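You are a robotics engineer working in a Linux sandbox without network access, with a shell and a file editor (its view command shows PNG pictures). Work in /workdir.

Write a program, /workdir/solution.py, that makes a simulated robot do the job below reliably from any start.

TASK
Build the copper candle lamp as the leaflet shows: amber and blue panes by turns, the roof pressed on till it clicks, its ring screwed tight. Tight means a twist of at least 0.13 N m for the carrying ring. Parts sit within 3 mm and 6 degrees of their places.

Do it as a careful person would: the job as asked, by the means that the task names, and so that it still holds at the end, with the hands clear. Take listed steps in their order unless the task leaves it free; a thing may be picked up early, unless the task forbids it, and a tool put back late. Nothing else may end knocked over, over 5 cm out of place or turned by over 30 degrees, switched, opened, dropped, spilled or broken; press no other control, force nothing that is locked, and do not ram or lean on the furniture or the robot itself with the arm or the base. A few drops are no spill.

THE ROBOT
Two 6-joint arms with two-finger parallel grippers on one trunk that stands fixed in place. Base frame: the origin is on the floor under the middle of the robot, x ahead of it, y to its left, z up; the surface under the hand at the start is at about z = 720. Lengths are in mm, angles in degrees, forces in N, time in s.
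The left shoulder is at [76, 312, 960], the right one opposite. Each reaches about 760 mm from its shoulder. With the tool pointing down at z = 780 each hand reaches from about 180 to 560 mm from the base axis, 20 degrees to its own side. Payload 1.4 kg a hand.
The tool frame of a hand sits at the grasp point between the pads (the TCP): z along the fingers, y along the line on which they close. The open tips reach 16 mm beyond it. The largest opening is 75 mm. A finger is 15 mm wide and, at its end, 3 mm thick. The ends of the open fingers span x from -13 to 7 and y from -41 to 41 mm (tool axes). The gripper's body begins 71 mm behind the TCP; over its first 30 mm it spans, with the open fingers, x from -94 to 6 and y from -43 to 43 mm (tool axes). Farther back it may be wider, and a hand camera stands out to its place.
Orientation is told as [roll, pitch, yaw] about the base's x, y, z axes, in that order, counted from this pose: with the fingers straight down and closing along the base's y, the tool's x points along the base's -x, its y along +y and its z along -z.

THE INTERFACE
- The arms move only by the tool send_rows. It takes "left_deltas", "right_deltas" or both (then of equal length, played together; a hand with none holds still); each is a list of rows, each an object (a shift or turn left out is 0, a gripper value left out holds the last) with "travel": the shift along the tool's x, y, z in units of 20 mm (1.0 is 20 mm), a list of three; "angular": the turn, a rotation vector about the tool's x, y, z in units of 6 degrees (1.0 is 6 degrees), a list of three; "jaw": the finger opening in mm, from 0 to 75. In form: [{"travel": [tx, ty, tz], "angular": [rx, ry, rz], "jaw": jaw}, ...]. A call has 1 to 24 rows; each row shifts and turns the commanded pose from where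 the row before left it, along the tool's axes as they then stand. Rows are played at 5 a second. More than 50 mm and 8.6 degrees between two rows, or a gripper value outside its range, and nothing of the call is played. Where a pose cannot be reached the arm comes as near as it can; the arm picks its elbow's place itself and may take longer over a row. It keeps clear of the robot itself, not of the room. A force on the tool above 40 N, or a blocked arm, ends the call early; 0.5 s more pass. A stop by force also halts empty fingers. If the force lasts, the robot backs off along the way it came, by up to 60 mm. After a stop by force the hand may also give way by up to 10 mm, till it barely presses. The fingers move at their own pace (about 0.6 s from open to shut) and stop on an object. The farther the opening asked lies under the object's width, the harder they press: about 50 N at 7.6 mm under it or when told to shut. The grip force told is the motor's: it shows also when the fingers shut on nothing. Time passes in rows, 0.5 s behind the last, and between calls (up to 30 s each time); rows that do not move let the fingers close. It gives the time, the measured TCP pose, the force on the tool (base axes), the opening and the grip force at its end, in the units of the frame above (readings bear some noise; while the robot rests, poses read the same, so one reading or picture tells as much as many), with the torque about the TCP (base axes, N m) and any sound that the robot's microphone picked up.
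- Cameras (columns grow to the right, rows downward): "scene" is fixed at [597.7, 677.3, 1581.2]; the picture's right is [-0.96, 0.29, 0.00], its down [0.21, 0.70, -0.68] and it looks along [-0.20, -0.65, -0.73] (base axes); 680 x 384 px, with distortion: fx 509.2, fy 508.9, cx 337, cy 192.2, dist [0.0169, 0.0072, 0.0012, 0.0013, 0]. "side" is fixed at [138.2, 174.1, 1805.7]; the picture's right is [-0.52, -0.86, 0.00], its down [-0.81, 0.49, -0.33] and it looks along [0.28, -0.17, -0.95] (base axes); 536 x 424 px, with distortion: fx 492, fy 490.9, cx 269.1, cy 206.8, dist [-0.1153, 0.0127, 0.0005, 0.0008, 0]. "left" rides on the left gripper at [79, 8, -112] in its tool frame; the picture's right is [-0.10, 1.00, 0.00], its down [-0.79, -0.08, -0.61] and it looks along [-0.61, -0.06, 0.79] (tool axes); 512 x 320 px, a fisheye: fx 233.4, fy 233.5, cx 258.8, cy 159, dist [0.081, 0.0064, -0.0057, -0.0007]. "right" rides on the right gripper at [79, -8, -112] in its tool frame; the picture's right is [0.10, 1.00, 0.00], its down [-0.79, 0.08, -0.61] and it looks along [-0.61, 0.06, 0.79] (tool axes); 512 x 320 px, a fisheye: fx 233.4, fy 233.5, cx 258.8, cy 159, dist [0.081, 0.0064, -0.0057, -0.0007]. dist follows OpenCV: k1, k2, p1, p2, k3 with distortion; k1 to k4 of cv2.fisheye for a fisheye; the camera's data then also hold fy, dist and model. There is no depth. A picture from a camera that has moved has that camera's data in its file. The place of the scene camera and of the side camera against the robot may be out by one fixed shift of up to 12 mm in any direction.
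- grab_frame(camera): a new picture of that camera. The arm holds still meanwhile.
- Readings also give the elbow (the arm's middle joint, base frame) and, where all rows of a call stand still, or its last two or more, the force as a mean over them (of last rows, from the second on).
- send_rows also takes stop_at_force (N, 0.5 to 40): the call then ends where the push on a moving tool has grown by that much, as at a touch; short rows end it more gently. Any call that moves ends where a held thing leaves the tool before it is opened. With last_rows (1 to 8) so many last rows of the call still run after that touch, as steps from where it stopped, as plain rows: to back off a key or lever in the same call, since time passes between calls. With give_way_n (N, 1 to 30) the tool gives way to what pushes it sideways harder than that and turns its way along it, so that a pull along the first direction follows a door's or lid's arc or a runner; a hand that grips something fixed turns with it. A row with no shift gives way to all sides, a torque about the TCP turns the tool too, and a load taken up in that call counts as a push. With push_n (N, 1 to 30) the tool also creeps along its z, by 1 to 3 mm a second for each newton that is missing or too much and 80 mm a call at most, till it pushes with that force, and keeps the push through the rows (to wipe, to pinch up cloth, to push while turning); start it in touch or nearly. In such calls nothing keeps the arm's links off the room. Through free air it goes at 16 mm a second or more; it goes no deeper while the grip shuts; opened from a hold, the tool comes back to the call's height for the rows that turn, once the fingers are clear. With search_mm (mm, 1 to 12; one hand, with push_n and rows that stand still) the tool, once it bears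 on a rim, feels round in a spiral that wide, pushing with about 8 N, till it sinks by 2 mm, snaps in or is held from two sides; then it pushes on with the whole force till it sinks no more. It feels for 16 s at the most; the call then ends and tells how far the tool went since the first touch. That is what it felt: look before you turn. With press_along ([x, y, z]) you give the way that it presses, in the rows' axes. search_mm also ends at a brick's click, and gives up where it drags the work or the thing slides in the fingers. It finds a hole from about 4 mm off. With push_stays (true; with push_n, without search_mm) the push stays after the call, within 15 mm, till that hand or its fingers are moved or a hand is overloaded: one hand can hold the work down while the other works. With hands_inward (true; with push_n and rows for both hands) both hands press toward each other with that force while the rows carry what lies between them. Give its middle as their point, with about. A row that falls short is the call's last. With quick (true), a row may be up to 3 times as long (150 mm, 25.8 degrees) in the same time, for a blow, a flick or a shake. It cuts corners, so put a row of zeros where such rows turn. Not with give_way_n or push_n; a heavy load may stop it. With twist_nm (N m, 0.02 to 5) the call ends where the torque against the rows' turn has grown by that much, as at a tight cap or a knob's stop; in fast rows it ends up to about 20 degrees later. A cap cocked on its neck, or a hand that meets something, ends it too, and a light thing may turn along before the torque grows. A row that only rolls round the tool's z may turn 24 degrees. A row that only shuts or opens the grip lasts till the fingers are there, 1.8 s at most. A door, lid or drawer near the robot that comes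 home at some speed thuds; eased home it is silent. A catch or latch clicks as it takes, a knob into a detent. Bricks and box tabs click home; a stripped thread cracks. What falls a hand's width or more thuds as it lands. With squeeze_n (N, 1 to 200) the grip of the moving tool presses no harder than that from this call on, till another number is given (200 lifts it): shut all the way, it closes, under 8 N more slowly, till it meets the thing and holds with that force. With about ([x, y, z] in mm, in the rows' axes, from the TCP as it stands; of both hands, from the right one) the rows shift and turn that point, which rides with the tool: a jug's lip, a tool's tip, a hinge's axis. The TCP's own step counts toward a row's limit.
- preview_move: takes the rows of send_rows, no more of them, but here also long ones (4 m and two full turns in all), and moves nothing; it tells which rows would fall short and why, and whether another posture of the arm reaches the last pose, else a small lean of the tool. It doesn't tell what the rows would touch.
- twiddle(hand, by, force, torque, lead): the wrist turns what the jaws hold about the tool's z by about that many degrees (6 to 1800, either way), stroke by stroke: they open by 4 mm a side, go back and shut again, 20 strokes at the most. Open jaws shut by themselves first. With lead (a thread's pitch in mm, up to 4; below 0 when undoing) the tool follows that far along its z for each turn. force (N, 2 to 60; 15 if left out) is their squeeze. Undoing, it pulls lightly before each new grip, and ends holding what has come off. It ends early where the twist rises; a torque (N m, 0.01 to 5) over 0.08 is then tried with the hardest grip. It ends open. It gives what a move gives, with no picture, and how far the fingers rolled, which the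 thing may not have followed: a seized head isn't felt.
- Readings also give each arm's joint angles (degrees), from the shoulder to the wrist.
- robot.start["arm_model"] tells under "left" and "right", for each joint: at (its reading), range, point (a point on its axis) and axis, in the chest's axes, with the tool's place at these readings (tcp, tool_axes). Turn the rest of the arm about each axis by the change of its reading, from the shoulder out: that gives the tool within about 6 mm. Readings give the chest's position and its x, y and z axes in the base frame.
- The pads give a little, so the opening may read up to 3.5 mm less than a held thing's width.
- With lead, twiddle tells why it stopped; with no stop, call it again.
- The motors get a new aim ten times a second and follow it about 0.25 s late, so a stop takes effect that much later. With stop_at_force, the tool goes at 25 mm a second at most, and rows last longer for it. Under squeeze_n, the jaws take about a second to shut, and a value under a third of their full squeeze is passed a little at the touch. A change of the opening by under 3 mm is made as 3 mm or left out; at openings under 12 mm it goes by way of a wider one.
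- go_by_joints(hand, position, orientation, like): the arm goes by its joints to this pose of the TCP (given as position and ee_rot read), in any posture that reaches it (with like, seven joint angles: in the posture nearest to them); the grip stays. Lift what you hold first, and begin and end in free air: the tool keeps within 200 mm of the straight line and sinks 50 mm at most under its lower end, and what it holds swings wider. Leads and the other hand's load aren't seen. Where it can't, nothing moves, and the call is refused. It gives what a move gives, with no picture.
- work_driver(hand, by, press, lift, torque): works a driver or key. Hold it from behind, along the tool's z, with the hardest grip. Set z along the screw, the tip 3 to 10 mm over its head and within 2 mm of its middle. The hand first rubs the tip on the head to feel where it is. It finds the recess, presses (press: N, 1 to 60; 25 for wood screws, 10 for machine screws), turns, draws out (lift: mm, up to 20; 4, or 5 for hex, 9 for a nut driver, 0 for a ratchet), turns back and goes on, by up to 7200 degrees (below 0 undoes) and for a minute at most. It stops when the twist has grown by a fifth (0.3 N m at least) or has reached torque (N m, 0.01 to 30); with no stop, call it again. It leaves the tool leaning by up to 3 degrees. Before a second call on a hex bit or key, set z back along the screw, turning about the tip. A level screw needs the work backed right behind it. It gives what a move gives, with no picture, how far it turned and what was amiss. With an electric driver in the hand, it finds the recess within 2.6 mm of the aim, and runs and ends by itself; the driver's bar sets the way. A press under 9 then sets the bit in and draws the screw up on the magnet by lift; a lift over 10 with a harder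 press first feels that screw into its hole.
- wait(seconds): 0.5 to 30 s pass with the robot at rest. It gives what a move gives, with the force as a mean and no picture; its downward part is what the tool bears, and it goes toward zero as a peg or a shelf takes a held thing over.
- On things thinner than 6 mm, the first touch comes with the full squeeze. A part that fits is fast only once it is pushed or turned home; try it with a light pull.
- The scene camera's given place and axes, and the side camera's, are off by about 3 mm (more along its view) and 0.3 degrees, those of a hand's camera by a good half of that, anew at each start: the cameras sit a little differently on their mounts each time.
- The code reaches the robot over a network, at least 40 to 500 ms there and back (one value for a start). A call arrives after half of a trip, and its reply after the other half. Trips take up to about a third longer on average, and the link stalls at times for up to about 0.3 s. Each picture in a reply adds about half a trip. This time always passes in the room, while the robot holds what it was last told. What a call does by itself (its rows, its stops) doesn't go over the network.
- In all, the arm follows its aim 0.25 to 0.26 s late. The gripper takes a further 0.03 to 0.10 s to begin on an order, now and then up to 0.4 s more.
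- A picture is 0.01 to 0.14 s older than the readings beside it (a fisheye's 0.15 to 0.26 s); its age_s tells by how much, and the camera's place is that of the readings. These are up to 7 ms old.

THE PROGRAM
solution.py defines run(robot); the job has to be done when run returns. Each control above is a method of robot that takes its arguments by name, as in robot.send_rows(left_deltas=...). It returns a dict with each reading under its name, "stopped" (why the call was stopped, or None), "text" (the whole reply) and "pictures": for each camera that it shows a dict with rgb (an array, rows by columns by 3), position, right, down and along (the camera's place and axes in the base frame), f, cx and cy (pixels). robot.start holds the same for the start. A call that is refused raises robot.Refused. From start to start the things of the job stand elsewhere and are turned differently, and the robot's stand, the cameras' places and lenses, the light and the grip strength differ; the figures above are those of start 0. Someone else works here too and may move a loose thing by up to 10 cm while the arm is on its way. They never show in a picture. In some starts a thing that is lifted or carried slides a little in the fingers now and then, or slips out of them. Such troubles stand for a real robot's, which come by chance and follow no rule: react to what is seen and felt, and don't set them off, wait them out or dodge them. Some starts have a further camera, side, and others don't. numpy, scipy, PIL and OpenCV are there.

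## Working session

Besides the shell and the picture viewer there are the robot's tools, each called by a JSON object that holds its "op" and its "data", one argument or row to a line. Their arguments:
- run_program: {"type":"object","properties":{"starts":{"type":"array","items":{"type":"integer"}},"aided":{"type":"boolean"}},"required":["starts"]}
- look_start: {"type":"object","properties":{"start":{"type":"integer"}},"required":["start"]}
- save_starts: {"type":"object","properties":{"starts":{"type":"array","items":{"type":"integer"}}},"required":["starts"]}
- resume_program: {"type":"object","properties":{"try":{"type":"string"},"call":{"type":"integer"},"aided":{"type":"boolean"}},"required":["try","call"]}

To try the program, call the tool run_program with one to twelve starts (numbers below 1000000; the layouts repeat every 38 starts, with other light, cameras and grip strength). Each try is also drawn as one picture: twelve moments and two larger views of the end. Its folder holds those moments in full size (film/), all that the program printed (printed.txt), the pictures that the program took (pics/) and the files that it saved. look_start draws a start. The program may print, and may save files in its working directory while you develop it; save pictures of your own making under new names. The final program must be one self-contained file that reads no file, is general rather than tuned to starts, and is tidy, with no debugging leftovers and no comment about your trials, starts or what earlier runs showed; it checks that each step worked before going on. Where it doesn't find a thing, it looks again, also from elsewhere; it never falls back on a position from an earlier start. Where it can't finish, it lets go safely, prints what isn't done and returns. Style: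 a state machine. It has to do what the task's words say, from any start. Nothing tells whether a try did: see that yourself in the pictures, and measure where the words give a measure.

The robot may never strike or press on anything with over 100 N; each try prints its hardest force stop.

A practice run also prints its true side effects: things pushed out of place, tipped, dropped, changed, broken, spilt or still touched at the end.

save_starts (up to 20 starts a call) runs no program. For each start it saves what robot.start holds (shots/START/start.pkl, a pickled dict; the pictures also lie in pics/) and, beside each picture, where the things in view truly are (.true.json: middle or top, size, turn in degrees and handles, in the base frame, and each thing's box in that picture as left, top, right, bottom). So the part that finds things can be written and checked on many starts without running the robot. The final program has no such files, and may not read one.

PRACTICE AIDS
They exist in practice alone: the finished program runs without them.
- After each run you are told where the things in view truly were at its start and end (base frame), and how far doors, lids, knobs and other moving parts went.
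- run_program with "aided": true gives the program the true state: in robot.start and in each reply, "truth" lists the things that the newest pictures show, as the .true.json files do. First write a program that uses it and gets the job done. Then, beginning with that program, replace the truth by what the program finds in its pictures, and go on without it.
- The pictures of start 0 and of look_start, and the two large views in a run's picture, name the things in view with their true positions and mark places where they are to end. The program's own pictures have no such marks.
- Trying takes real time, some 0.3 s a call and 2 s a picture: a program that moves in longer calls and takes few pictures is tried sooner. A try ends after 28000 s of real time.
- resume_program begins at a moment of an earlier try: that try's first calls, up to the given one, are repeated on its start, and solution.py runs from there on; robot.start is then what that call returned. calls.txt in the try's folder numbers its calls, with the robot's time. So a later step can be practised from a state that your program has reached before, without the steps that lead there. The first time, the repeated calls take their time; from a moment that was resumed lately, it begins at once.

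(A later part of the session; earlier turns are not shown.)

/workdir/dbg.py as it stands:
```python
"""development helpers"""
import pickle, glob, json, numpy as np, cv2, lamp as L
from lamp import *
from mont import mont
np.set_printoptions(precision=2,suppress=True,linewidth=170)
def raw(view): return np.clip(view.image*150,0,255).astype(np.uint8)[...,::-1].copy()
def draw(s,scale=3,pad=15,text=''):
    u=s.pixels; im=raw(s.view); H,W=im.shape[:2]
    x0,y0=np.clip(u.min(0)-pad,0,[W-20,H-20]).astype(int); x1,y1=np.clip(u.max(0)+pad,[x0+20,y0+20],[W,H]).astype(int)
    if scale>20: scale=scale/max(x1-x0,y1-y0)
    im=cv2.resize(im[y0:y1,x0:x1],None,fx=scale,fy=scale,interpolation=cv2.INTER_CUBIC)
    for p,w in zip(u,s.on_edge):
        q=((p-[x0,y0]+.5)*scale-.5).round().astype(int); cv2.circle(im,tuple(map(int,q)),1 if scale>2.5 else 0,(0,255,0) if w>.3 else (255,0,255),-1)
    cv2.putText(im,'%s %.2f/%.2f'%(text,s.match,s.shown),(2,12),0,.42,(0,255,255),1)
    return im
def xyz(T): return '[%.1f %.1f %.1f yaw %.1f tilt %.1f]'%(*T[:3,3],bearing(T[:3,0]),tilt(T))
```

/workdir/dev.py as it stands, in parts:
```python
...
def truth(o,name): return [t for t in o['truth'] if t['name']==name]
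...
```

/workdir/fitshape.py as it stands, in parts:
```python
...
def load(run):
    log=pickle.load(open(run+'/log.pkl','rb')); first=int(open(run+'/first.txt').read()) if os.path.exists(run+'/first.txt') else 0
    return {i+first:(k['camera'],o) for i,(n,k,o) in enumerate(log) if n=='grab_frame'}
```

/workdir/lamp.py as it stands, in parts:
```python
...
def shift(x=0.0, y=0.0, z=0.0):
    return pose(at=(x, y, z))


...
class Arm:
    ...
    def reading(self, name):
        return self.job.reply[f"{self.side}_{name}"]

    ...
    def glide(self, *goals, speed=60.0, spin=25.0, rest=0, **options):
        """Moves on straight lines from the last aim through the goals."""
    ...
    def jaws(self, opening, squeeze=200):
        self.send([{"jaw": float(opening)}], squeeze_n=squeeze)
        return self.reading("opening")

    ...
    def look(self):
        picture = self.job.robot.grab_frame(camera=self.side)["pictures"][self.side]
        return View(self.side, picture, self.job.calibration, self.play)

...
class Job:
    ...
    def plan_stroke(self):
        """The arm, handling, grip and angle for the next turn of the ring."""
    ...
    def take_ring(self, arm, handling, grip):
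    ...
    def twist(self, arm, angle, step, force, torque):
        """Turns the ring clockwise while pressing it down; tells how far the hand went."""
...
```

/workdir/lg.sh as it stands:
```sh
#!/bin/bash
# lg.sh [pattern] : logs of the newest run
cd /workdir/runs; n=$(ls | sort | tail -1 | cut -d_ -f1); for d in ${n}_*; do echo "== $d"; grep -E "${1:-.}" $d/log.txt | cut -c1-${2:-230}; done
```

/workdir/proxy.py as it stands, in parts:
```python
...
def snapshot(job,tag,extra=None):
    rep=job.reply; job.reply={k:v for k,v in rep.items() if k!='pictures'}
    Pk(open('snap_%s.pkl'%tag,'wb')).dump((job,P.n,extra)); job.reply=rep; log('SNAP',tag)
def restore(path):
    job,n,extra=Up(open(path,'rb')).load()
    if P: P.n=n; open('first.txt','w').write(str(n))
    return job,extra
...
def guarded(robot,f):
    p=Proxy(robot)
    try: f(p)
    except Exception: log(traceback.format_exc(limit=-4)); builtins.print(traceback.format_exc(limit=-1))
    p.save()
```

{"op": "resume_program", "data": {
  "try": "024_start0",
  "call": 399,
  "aided": true
}}

```text
start 0: the program ran to its end; ended at 799 s after 124 calls; force stops 0; side effects: none; picture: runs/026_start0/film.png
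truly, at the start (base frame, mm): copper frame middle [460.0, -56.0, 780.0], turned -146.0 degrees; candle holder middle [440.0, -229.0, 743.0], turned 93.0 degrees; short candle middle [370.0, 97.0, 750.0], turned 65.0 degrees; amber pane middle [509.0, 236.0, 777.0], turned -113.0 degrees; blue pane middle [474.0, 157.0, 777.0], turned -113.0 degrees; amber pane middle [520.0, 137.0, 777.0], turned -113.0 degrees; blue pane middle [554.0, 216.0, 777.0], turned -113.0 degrees; amber pane middle [600.0, 196.0, 777.0], turned -113.0 degrees; blue pane middle [566.0, 117.0, 777.0], turned -113.0 degrees; copper roof middle [572.0, -253.0, 765.0], turned -90.0 degrees; carrying ring middle [460.0, -386.0, 728.0], turned 161.0 degrees; button peg middle [440.0, 440.0, 748.0], turned 180.0 degrees; button peg middle [490.0, 440.0, 748.0], turned 180.0 degrees; cedar rail middle [545.0, 440.0, 801.0], turned -90.0 degrees; drilled stile middle [390.0, 700.0, 738.0], turned -90.0 degrees; rail rack middle [525.0, 440.0, 733.0], turned -90.0 degrees
truly, at the end (base frame, mm): copper frame middle [385.0, 43.0, 780.0], turned -133.0 degrees; candle holder middle [386.0, 43.0, 756.0], turned 95.0 degrees; amber pane middle [437.0, 59.0, 789.0], turned -74.0 degrees; blue pane middle [333.0, 27.0, 789.0], turned -73.0 degrees; amber pane middle [373.0, -9.0, 789.0], turned 166.0 degrees; blue pane middle [397.0, 96.0, 789.0], turned 167.0 degrees; amber pane middle [346.0, 80.0, 789.0], turned -133.0 degrees; copper roof middle [385.0, 43.0, 877.0], turned -73.0 degrees; carrying ring middle [385.0, 43.0, 940.0], turned 173.0 degrees; pane rack middle [537.0, 176.0, 732.0], turned -113.0 degrees; candle lamp leaflet middle [764.0, -36.0, 853.0], turned -89.0 degrees; button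 peg middle [440.0, 440.0, 748.0], turned 180.0 degrees
```

```bash
cd /workdir && ./lg.sh "ST |STOP|SOUND|PLAN|\] ring|Error|Lost|Trouble|SNAP"
```

```text
== 026_start0
[401] SNAP s0
[401] PLAN left 38.0 [0.0 6.8 33.6 yaw 90.0 tilt 140.0] 90
[405] ring 0.8126416 [ -0.3    0.45 197.3 ] 21.515606188506506
[407] ring 0.85350317 [  0.12  -0.4  196.56] 18.368245266072748
[411] ST 89.19307299494265 [-2.5, 2.8, 2.5] [-0.04, 0.14, 0.02] 36.1 true [380.0, 44.0, 943.0] -19.0 0 frame [380.0, 44.0, 780.0] -130.0 0
[413] SNAP s1
[413] PLAN left 5.8 [-6.1 0.0 38.8 yaw 180.0 tilt 150.0] 75
[416] ring 0.9222222 [ -0.54   0.6  196.87] -64.9685073357498
[418] ring 0.8888889 [ -0.19   0.42 196.72] -65.54838644236919
[422] ST 73.85054840838652 [-4.5, 2.5, 5.0] [0.02, -0.03, 0.04] 4.9 true [380.0, 44.0, 942.0] -88.0 0 frame [380.0, 44.0, 780.0] -130.0 0
[424] SNAP s2
[424] PLAN left 38.0 [-0.0 -6.8 33.6 yaw -90.0 tilt 140.0] 105
[427] ring 0.8534184 [  0.08   0.29 196.52] -140.17787791608356
[429] ring 0.8701299 [  0.17   0.07 196.21] -139.4928512668466
[433] ST 103.8069289629397 [-1.2, 3.7, 4.8] [0.16, 0.32, 0.11] 35.7 true [380.0, 44.0, 942.0] 168.0 0 frame [380.0, 44.0, 780.0] -130.0 0
[435] SNAP s3
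[435] PLAN left 5.8 [6.8 -0.0 37.6 yaw -0.0 tilt 140.0] 90
[438] ring 0.9375 [ -0.46   0.71 196.7 ] 120.435358629448
[440] ring 0.9141207 [  0.02   0.18 196.15] 120.49559034638732
[444] ST 88.96955254191492 [-2.5, 4.9, 4.3] [-0.18, 0.1, 0.05] 4.9 true [380.0, 43.0, 942.0] 83.0 0 frame [380.0, 44.0, 780.0] -130.0 0
[446] SNAP s4
[446] PLAN left 38.0 [0.0 6.1 34.8 yaw 90.0 tilt 150.0] 90
[449] ring 0.9054054 [ -0.43   0.39 196.19] 32.231314231477135
[451] ring 0.8902439 [ -0.12   0.36 195.97] 33.43895983885871
[455] ST 89.28824423529565 [-3.6, 3.3, 4.7] [0.01, 0.0, 0.06] 36.1 true [380.0, 44.0, 942.0] -6.0 0 frame [380.0, 44.0, 780.0] -130.0 0
[457] SNAP s5
[457] PLAN left 5.8 [-6.1 0.0 38.8 yaw 180.0 tilt 150.0] 90
[460] ring 0.9264708 [ -0.63   0.85 196.01] -54.699256142672795
[462] ring 0.9411765 [ -0.32   0.5  195.67] -55.5181679528268
[466] ST 88.91105649014663 [0.3, 0.0, 7.7] [0.13, 0.11, 0.1] 4.9 true [380.0, 44.0, 941.0] -93.0 0 frame [381.0, 44.0, 780.0] -130.0 0
[468] SNAP s6
[468] PLAN left 38.0 [-0.0 -6.1 34.8 yaw -90.0 tilt 150.0] 90
[471] ring 0.8137931 [ -0.28   0.56 195.72] -141.64626540484858
[473] ring 0.86939335 [ -0.16   0.21 195.44] -143.0566247813798
[477] ST 88.71529266322385 [-1.2, 2.8, 4.5] [0.04, 0.39, 0.03] 35.7 true [380.0, 44.0, 941.0] 178.0 0 frame [381.0, 44.0, 780.0] -130.0 0
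[479] SNAP s7
[479] PLAN left 5.8 [6.8 -0.0 37.6 yaw -0.0 tilt 140.0] 105
[482] ring 0.79497486 [ -0.27   0.41 195.43] 128.55397072708436
[484] ring 0.8090909 [  0.3   -0.51 194.93] 127.71304699201511
[488] ST 104.40750239776351 [0.5, 3.6, 4.5] [-0.09, 0.07, 0.05] 4.9 true [384.0, 41.0, 942.0] 74.0 1 frame [384.0, 43.0, 781.0] -133.0 1
[490] SNAP s8
[490] PLAN left 38.0 [0.0 6.8 33.6 yaw 90.0 tilt 140.0] 90
[493] ring 0.8409532 [ -0.22   0.37 195.38] 28.616727476992526
[495] ring 0.8499049 [  0.14  -0.29 194.61] 26.33777397816038
[499] ST 89.22570642574043 [-0.9, 3.9, 3.6] [-0.08, 0.21, 0.11] 36.1 true [385.0, 44.0, 941.0] -15.0 0 frame [385.0, 44.0, 780.0] -133.0 0
[501] SNAP s9
[501] PLAN left 5.8 [-6.8 0.0 37.6 yaw 180.0 tilt 140.0] 90
[504] ring 0.90625 [ -0.46   0.77 195.23] -60.05749103818816
[506] ring 0.8695652 [ -0.09   0.19 194.67] -60.41902600054134
[510] ST 89.10091290974795 [-2.5, 3.5, 4.4] [-0.18, 0.11, 0.03] 4.9 true [385.0, 43.0, 940.0] -101.0 0 frame [385.0, 43.0, 780.0] -133.0 0
[512] SNAP s10
[512] PLAN left 38.0 [-0.0 -6.8 33.6 yaw -90.0 tilt 140.0] 90
[515] ring 0.859052 [ -0.1    0.3  194.65] -146.2038824558636
[517] ring 0.81963664 [ -0.03  -0.38 194.2 ] -148.41695066156004
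[520]   STOP stopped in row 18 (left hand): the torque grew by the amount asked; the commanded pose is now the measured one
[521] ST 85.43733205786347 [2.7, 1.8, 3.8] [0.09, 0.16, -0.15] 36.1 true [385.0, 43.0, 940.0] 173.0 0 frame [385.0, 43.0, 780.0] -133.0 0
```

```bash
cd /workdir && python3 - <<'E'
import pickle
log=pickle.load(open('/workdir/runs/026_start0/log.pkl','rb')); print(log[520-399][2]['text']); print([t for t in log[521-399][2]['truth'] if 'ring' in t['name'] or 'roof' in t['name']])
E
cat > solution.py <<'E'
import sys; sys.path.insert(0,'/workdir')
from proxy import *
def go(p):
  j,_=restore('/workdir/runs/026_start0/snap_s10.pkl'); arm=j.arms['left']; F=j.things['frame']
  def tell(*a):
    arm.look(); t=p.truth['carrying ring'][0]; f=p.truth['copper frame'][0]
    log('ST',*a,arm.reading('force'),arm.reading('ft_torque'),arm.reading('opening'),'true',t['centre'],t['yaw'],t['tilt'],'frame',f['centre'],f['yaw'],f['tilt'])
  for k in range(3):
    snapshot(j,'s%d'%k)
    arm,hd,grip,angle=j.plan_stroke(); log('PLAN',arm.side,hd.width,xyz(grip),angle)
    j.take_ring(arm,hd,grip); tell()
    for a in range(0,angle,15): gone,stop=j.twist(arm,15,2.5,4,2); tell('%.1f'%gone)
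    arm.jaws(hd.gape); arm.glide(shift(z=30)@arm.aim)
def run(robot): guarded(robot,go)
E
```

```text
clock: 796.4
left_position: [386.9, 38.8, 954.2]
left_ee_rot: [7.4, -42.0, -103.6]
left_force: [2.7, 1.8, 3.8]
left_ft_torque: [0.09, 0.16, -0.15]
left_opening: 36.1
left_grasp_force: 38.9
left_joint angles: [29.1, 16.3, 0.0, 96.4, 45.1, 52.8, -64.1]
left_elbow: [142.0, 254.1, 1213.1]
right_position: [289.0, -228.2, 1013.1]
right_ee_rot: [1.0, -10.1, 13.1]
right_force: [-1.0, 0.8, -1.5]
right_ft_torque: [-0.01, 0.0, 0.0]
right_opening: 35.0
right_grasp_force: 0.0
right_joint angles: [16.5, -6.3, 0.0, 102.1, 74.0, 89.6, 3.3]
right_elbow: [51.0, -303.0, 1222.1]
left joints allow a turn about the tool's z of: [50.0, -190.0]
chest position: [0.1, 0.0, 959.9]
chest axes: [[1.0, 0.0, 0.0], [0.0, 1.0, 0.0], [0.0, 0.0, 1.0]]
stopped in row 18 (left hand): the torque grew by the amount asked; the commanded pose is now the measured one
[{'name': 'copper roof', 'centre': [385.0, 43.0, 877.0], 'size': [159.0, 138.0, 91.0], 'yaw': -73.0, 'tilt': 0, 'foot_top_z': [831.0, 922.0]}, {'name': 'carrying ring', 'centre': [385.0, 43.0, 940.0], 'size': [39.0, 22.0, 50.0], 'yaw': 173.0, 'tilt': 0, 'foot_top_z': [915.0, 965.0]}]
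```

{"op": "resume_program", "data": {
  "try": "026_start0",
  "call": 512,
  "aided": true
}}

```text
start 0: the program ran to its end; ended at 839 s after 47 calls; force stops 0; side effects: none; picture: runs/027_start0/film.png
truly, at the start (base frame, mm): copper frame middle [460.0, -56.0, 780.0], turned -146.0 degrees; candle holder middle [440.0, -229.0, 743.0], turned 93.0 degrees; short candle middle [370.0, 97.0, 750.0], turned 65.0 degrees; amber pane middle [509.0, 236.0, 777.0], turned -113.0 degrees; blue pane middle [474.0, 157.0, 777.0], turned -113.0 degrees; amber pane middle [520.0, 137.0, 777.0], turned -113.0 degrees; blue pane middle [554.0, 216.0, 777.0], turned -113.0 degrees; amber pane middle [600.0, 196.0, 777.0], turned -113.0 degrees; blue pane middle [566.0, 117.0, 777.0], turned -113.0 degrees; copper roof middle [572.0, -253.0, 765.0], turned -90.0 degrees; carrying ring middle [460.0, -386.0, 728.0], turned 161.0 degrees; button peg middle [440.0, 440.0, 748.0], turned 180.0 degrees; button peg middle [490.0, 440.0, 748.0], turned 180.0 degrees; cedar rail middle [545.0, 440.0, 801.0], turned -90.0 degrees; drilled stile middle [390.0, 700.0, 738.0], turned -90.0 degrees; rail rack middle [525.0, 440.0, 733.0], turned -90.0 degrees
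truly, at the end (base frame, mm): copper frame middle [383.0, 29.0, 780.0], turned 150.0 degrees; candle holder middle [383.0, 28.0, 756.0], turned 19.0 degrees; amber pane middle [411.0, -18.0, 789.0], turned -149.0 degrees; blue pane middle [355.0, 76.0, 789.0], turned -150.0 degrees; amber pane middle [329.0, 28.0, 789.0], turned 90.0 degrees; blue pane middle [437.0, 30.0, 789.0], turned 90.0 degrees; amber pane middle [409.0, 76.0, 789.0], turned 150.0 degrees; blue pane middle [357.0, -19.0, 789.0], turned 150.0 degrees; copper roof middle [383.0, 29.0, 877.0], turned -150.0 degrees; carrying ring middle [383.0, 29.0, 940.0], turned 85.0 degrees; pane rack middle [537.0, 176.0, 732.0], turned -113.0 degrees; candle lamp leaflet middle [764.0, -36.0, 853.0], turned -89.0 degrees
Traceback (most recent call last):
  File "/workdir/lamp.py", line 1092, in sight
    raise Lost(name)
lamp.Lost: the frame is not where it was
```

```bash
cd /workdir && ./lg.sh "ST |STOP|SOUND|PLAN|\] ring|Error|Lost|Trouble|SNAP"
```

```text
== 027_start0
[512] SNAP s0
[512] PLAN left 38.0 [-0.0 -6.8 33.6 yaw -90.0 tilt 140.0] 90
[515] ring 0.88281435 [  0.12   0.41 194.73] -147.8524842241433
[517] ring 0.8231317 [  0.18  -0.24 194.16] -149.9765552314532
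[520] ST [1.1, -1.5, 1.9] [0.06, 0.06, 0.03] 35.7 true [385.0, 43.0, 940.0] -102.0 0 frame [385.0, 43.0, 780.0] -133.0 0
[522] ST 14.4 [-0.4, 0.3, 4.8] [-0.08, 0.04, 0.09] 35.7 true [385.0, 43.0, 940.0] -116.0 0 frame [385.0, 43.0, 780.0] -133.0 0
[524] ST 14.8 [-2.7, 2.6, 1.3] [-0.04, -0.11, 0.11] 35.7 true [385.0, 43.0, 940.0] -131.0 0 frame [385.0, 43.0, 780.0] -133.0 0
[526] ST 14.8 [-4.5, 4.2, 5.9] [0.04, 0.02, 0.08] 35.7 true [385.0, 43.0, 940.0] -146.0 0 frame [385.0, 43.0, 780.0] -133.0 0
[528] ST 14.6 [-3.0, 5.3, 3.5] [-0.14, 0.19, 0.04] 35.7 true [385.0, 43.0, 940.0] -160.0 0 frame [385.0, 43.0, 780.0] -133.0 0
[530] ST 15.4 [-2.6, 4.6, 4.8] [-0.13, 0.07, 0.12] 35.7 true [385.0, 43.0, 940.0] -176.0 0 frame [385.0, 43.0, 780.0] -133.0 0
[532] ST 14.8 [-2.3, 2.1, 4.5] [-0.05, 0.0, 0.23] 35.7 true [385.0, 43.0, 940.0] 170.0 0 frame [385.0, 43.0, 780.0] -133.0 0
[534] SNAP s1
[534] PLAN left 5.8 [6.8 -0.0 37.6 yaw -0.0 tilt 140.0] 90
[537] ring 0.8096239 [ -0.52   0.52 194.57] 124.97789838909918
[539] ring 0.8058723 [ -0.16   0.1  193.9 ] 125.15163468668408
[542] ST [-1.5, 2.6, 0.3] [-0.1, -0.07, 0.02] 4.9 true [385.0, 43.0, 940.0] 172.0 0 frame [385.0, 43.0, 780.0] -133.0 0
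[544] ST 12.9 [-1.7, -0.8, 6.2] [0.04, 0.15, 0.32] 4.9 true [387.0, 43.0, 940.0] 160.0 0 frame [387.0, 43.0, 780.0] -135.0 0
[546] ST 14.6 [-1.9, 1.0, 2.2] [-0.04, 0.08, 0.48] 4.9 true [389.0, 39.0, 940.0] 146.0 0 frame [389.0, 39.0, 780.0] -149.0 0
[548] ST 15.1 [-2.3, -0.8, 4.3] [0.1, 0.22, 0.51] 4.9 true [388.0, 34.0, 940.0] 130.0 0 frame [388.0, 34.0, 780.0] -164.0 0
[550] ST 15.4 [-3.2, 0.1, 3.3] [-0.18, -0.05, 0.52] 4.9 true [389.0, 32.0, 940.0] 115.0 0 frame [389.0, 32.0, 780.0] -180.0 0
[552] ST 15.0 [-1.1, -0.5, 5.0] [0.07, 0.09, 0.53] 4.9 true [388.0, 30.0, 940.0] 100.0 0 frame [388.0, 30.0, 780.0] 166.0 0
[554] ST 15.5 [-2.4, -0.9, 5.2] [-0.19, 0.08, 0.52] 4.9 true [383.0, 29.0, 940.0] 85.0 0 frame [383.0, 29.0, 780.0] 150.0 0
[556] SNAP s2
[556] PLAN left 38.0 [0.0 6.1 34.8 yaw 90.0 tilt 150.0] 90
    raise Lost(name)
lamp.Lost: the frame is not where it was
```

```bash
cd /workdir && cat > solution.py <<'E'
import sys; sys.path.insert(0,'/workdir')
from proxy import *
def go(p):
  j,_=restore('/workdir/runs/027_start0/snap_s1.pkl'); arm=j.arms['left']; F=j.things['frame']
  def tell(*a):
    arm.look(); t=p.truth['carrying ring'][0]; f=p.truth['copper frame'][0]
    log('ST',*a,arm.reading('force'),arm.reading('ft_torque'),arm.reading('opening'),'true',t['centre'],t['yaw'],t['tilt'],'frame',f['centre'],f['yaw'],f['tilt'],(t['yaw']-f['yaw'])%360)
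  arm,hd,grip,angle=j.plan_stroke()
  j.take_ring(arm,hd,grip); tell()
  for f in (1,1,8,12,16,20,24): gone,stop=j.twist(arm,12,1.5,f,3); tell(f,'%.1f'%gone)
  arm.jaws(hd.gape); arm.glide(shift(z=30)@arm.aim)
def run(robot): guarded(robot,go)
E
```

```text
(no output)
```

{"op": "resume_program", "data": {
  "try": "027_start0",
  "call": 534,
  "aided": true
}}

```text
start 0: the program ran to its end; ended at 838 s after 24 calls; force stops 0; side effects: none; picture: runs/028_start0/film.png
truly, at the start (base frame, mm): copper frame middle [460.0, -56.0, 780.0], turned -146.0 degrees; candle holder middle [440.0, -229.0, 743.0], turned 93.0 degrees; short candle middle [370.0, 97.0, 750.0], turned 65.0 degrees; amber pane middle [509.0, 236.0, 777.0], turned -113.0 degrees; blue pane middle [474.0, 157.0, 777.0], turned -113.0 degrees; amber pane middle [520.0, 137.0, 777.0], turned -113.0 degrees; blue pane middle [554.0, 216.0, 777.0], turned -113.0 degrees; amber pane middle [600.0, 196.0, 777.0], turned -113.0 degrees; blue pane middle [566.0, 117.0, 777.0], turned -113.0 degrees; copper roof middle [572.0, -253.0, 765.0], turned -90.0 degrees; carrying ring middle [460.0, -386.0, 728.0], turned 161.0 degrees; button peg middle [440.0, 440.0, 748.0], turned 180.0 degrees; button peg middle [490.0, 440.0, 748.0], turned 180.0 degrees; cedar rail middle [545.0, 440.0, 801.0], turned -90.0 degrees; drilled stile middle [390.0, 700.0, 738.0], turned -90.0 degrees; rail rack middle [525.0, 440.0, 733.0], turned -90.0 degrees
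truly, at the end (base frame, mm): copper frame middle [397.0, 3.0, 780.0], turned 157.0 degrees; candle holder middle [397.0, 3.0, 756.0], turned 26.0 degrees; blue pane middle [364.0, 46.0, 789.0], turned -143.0 degrees; amber pane middle [343.0, -4.0, 789.0], turned 97.0 degrees; blue pane middle [451.0, 11.0, 789.0], turned 97.0 degrees; amber pane middle [418.0, 54.0, 789.0], turned 157.0 degrees; blue pane middle [376.0, -47.0, 789.0], turned 157.0 degrees; copper roof middle [397.0, 3.0, 877.0], turned -143.0 degrees; carrying ring middle [397.0, 3.0, 940.0], turned 92.0 degrees; pane rack middle [537.0, 176.0, 732.0], turned -113.0 degrees; candle lamp leaflet middle [764.0, -36.0, 853.0], turned -89.0 degrees; button peg middle [440.0, 440.0, 748.0], turned 180.0 degrees
```

```bash
cd /workdir && ./lg.sh "ST |STOP|SOUND|PLAN|Error|Lost|Trouble|SNAP"
```

```text
== 028_start0
[542] ST [-1.3, 2.6, -0.3] [-0.08, -0.17, 0.05] 4.9 true [385.0, 43.0, 940.0] 172.0 0 frame [385.0, 43.0, 780.0] -133.0 0 305.0
[544] ST 1 10.1 [0.2, -2.0, 1.7] [-0.17, -0.12, 0.3] 4.9 true [387.0, 44.0, 940.0] 163.0 0 frame [386.0, 44.0, 780.0] -135.0 0 298.0
[546] ST 1 11.1 [3.1, -3.5, 2.2] [0.16, 0.22, 0.42] 4.9 true [389.0, 43.0, 940.0] 152.0 0 frame [389.0, 43.0, 780.0] -142.0 0 294.0
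[548] ST 8 11.4 [-2.7, 0.6, 10.1] [0.06, 0.29, 0.57] 5.3 true [392.0, 36.0, 940.0] 141.0 0 frame [392.0, 36.0, 780.0] -153.0 0 294.0
[550] ST 12 12.2 [-3.1, 1.1, 8.9] [0.09, 0.26, 0.59] 4.9 true [398.0, 29.0, 940.0] 128.0 0 frame [398.0, 29.0, 780.0] -166.0 0 294.0
[552] ST 16 11.9 [-0.9, 0.3, 15.3] [0.01, 0.37, 0.76] 5.3 true [403.0, 22.0, 940.0] 117.0 0 frame [403.0, 22.0, 780.0] -178.0 0 295.0
[554] ST 20 13.1 [-1.4, 0.2, 18.0] [-0.43, 0.21, 0.79] 5.3 true [403.0, 11.0, 940.0] 103.0 0 frame [403.0, 11.0, 780.0] 169.0 0 294.0
[556] ST 24 12.0 [0.6, -2.1, 22.7] [0.48, 0.64, 0.88] 5.3 true [397.0, 4.0, 940.0] 92.0 0 frame [397.0, 3.0, 780.0] 157.0 0 295.0
```

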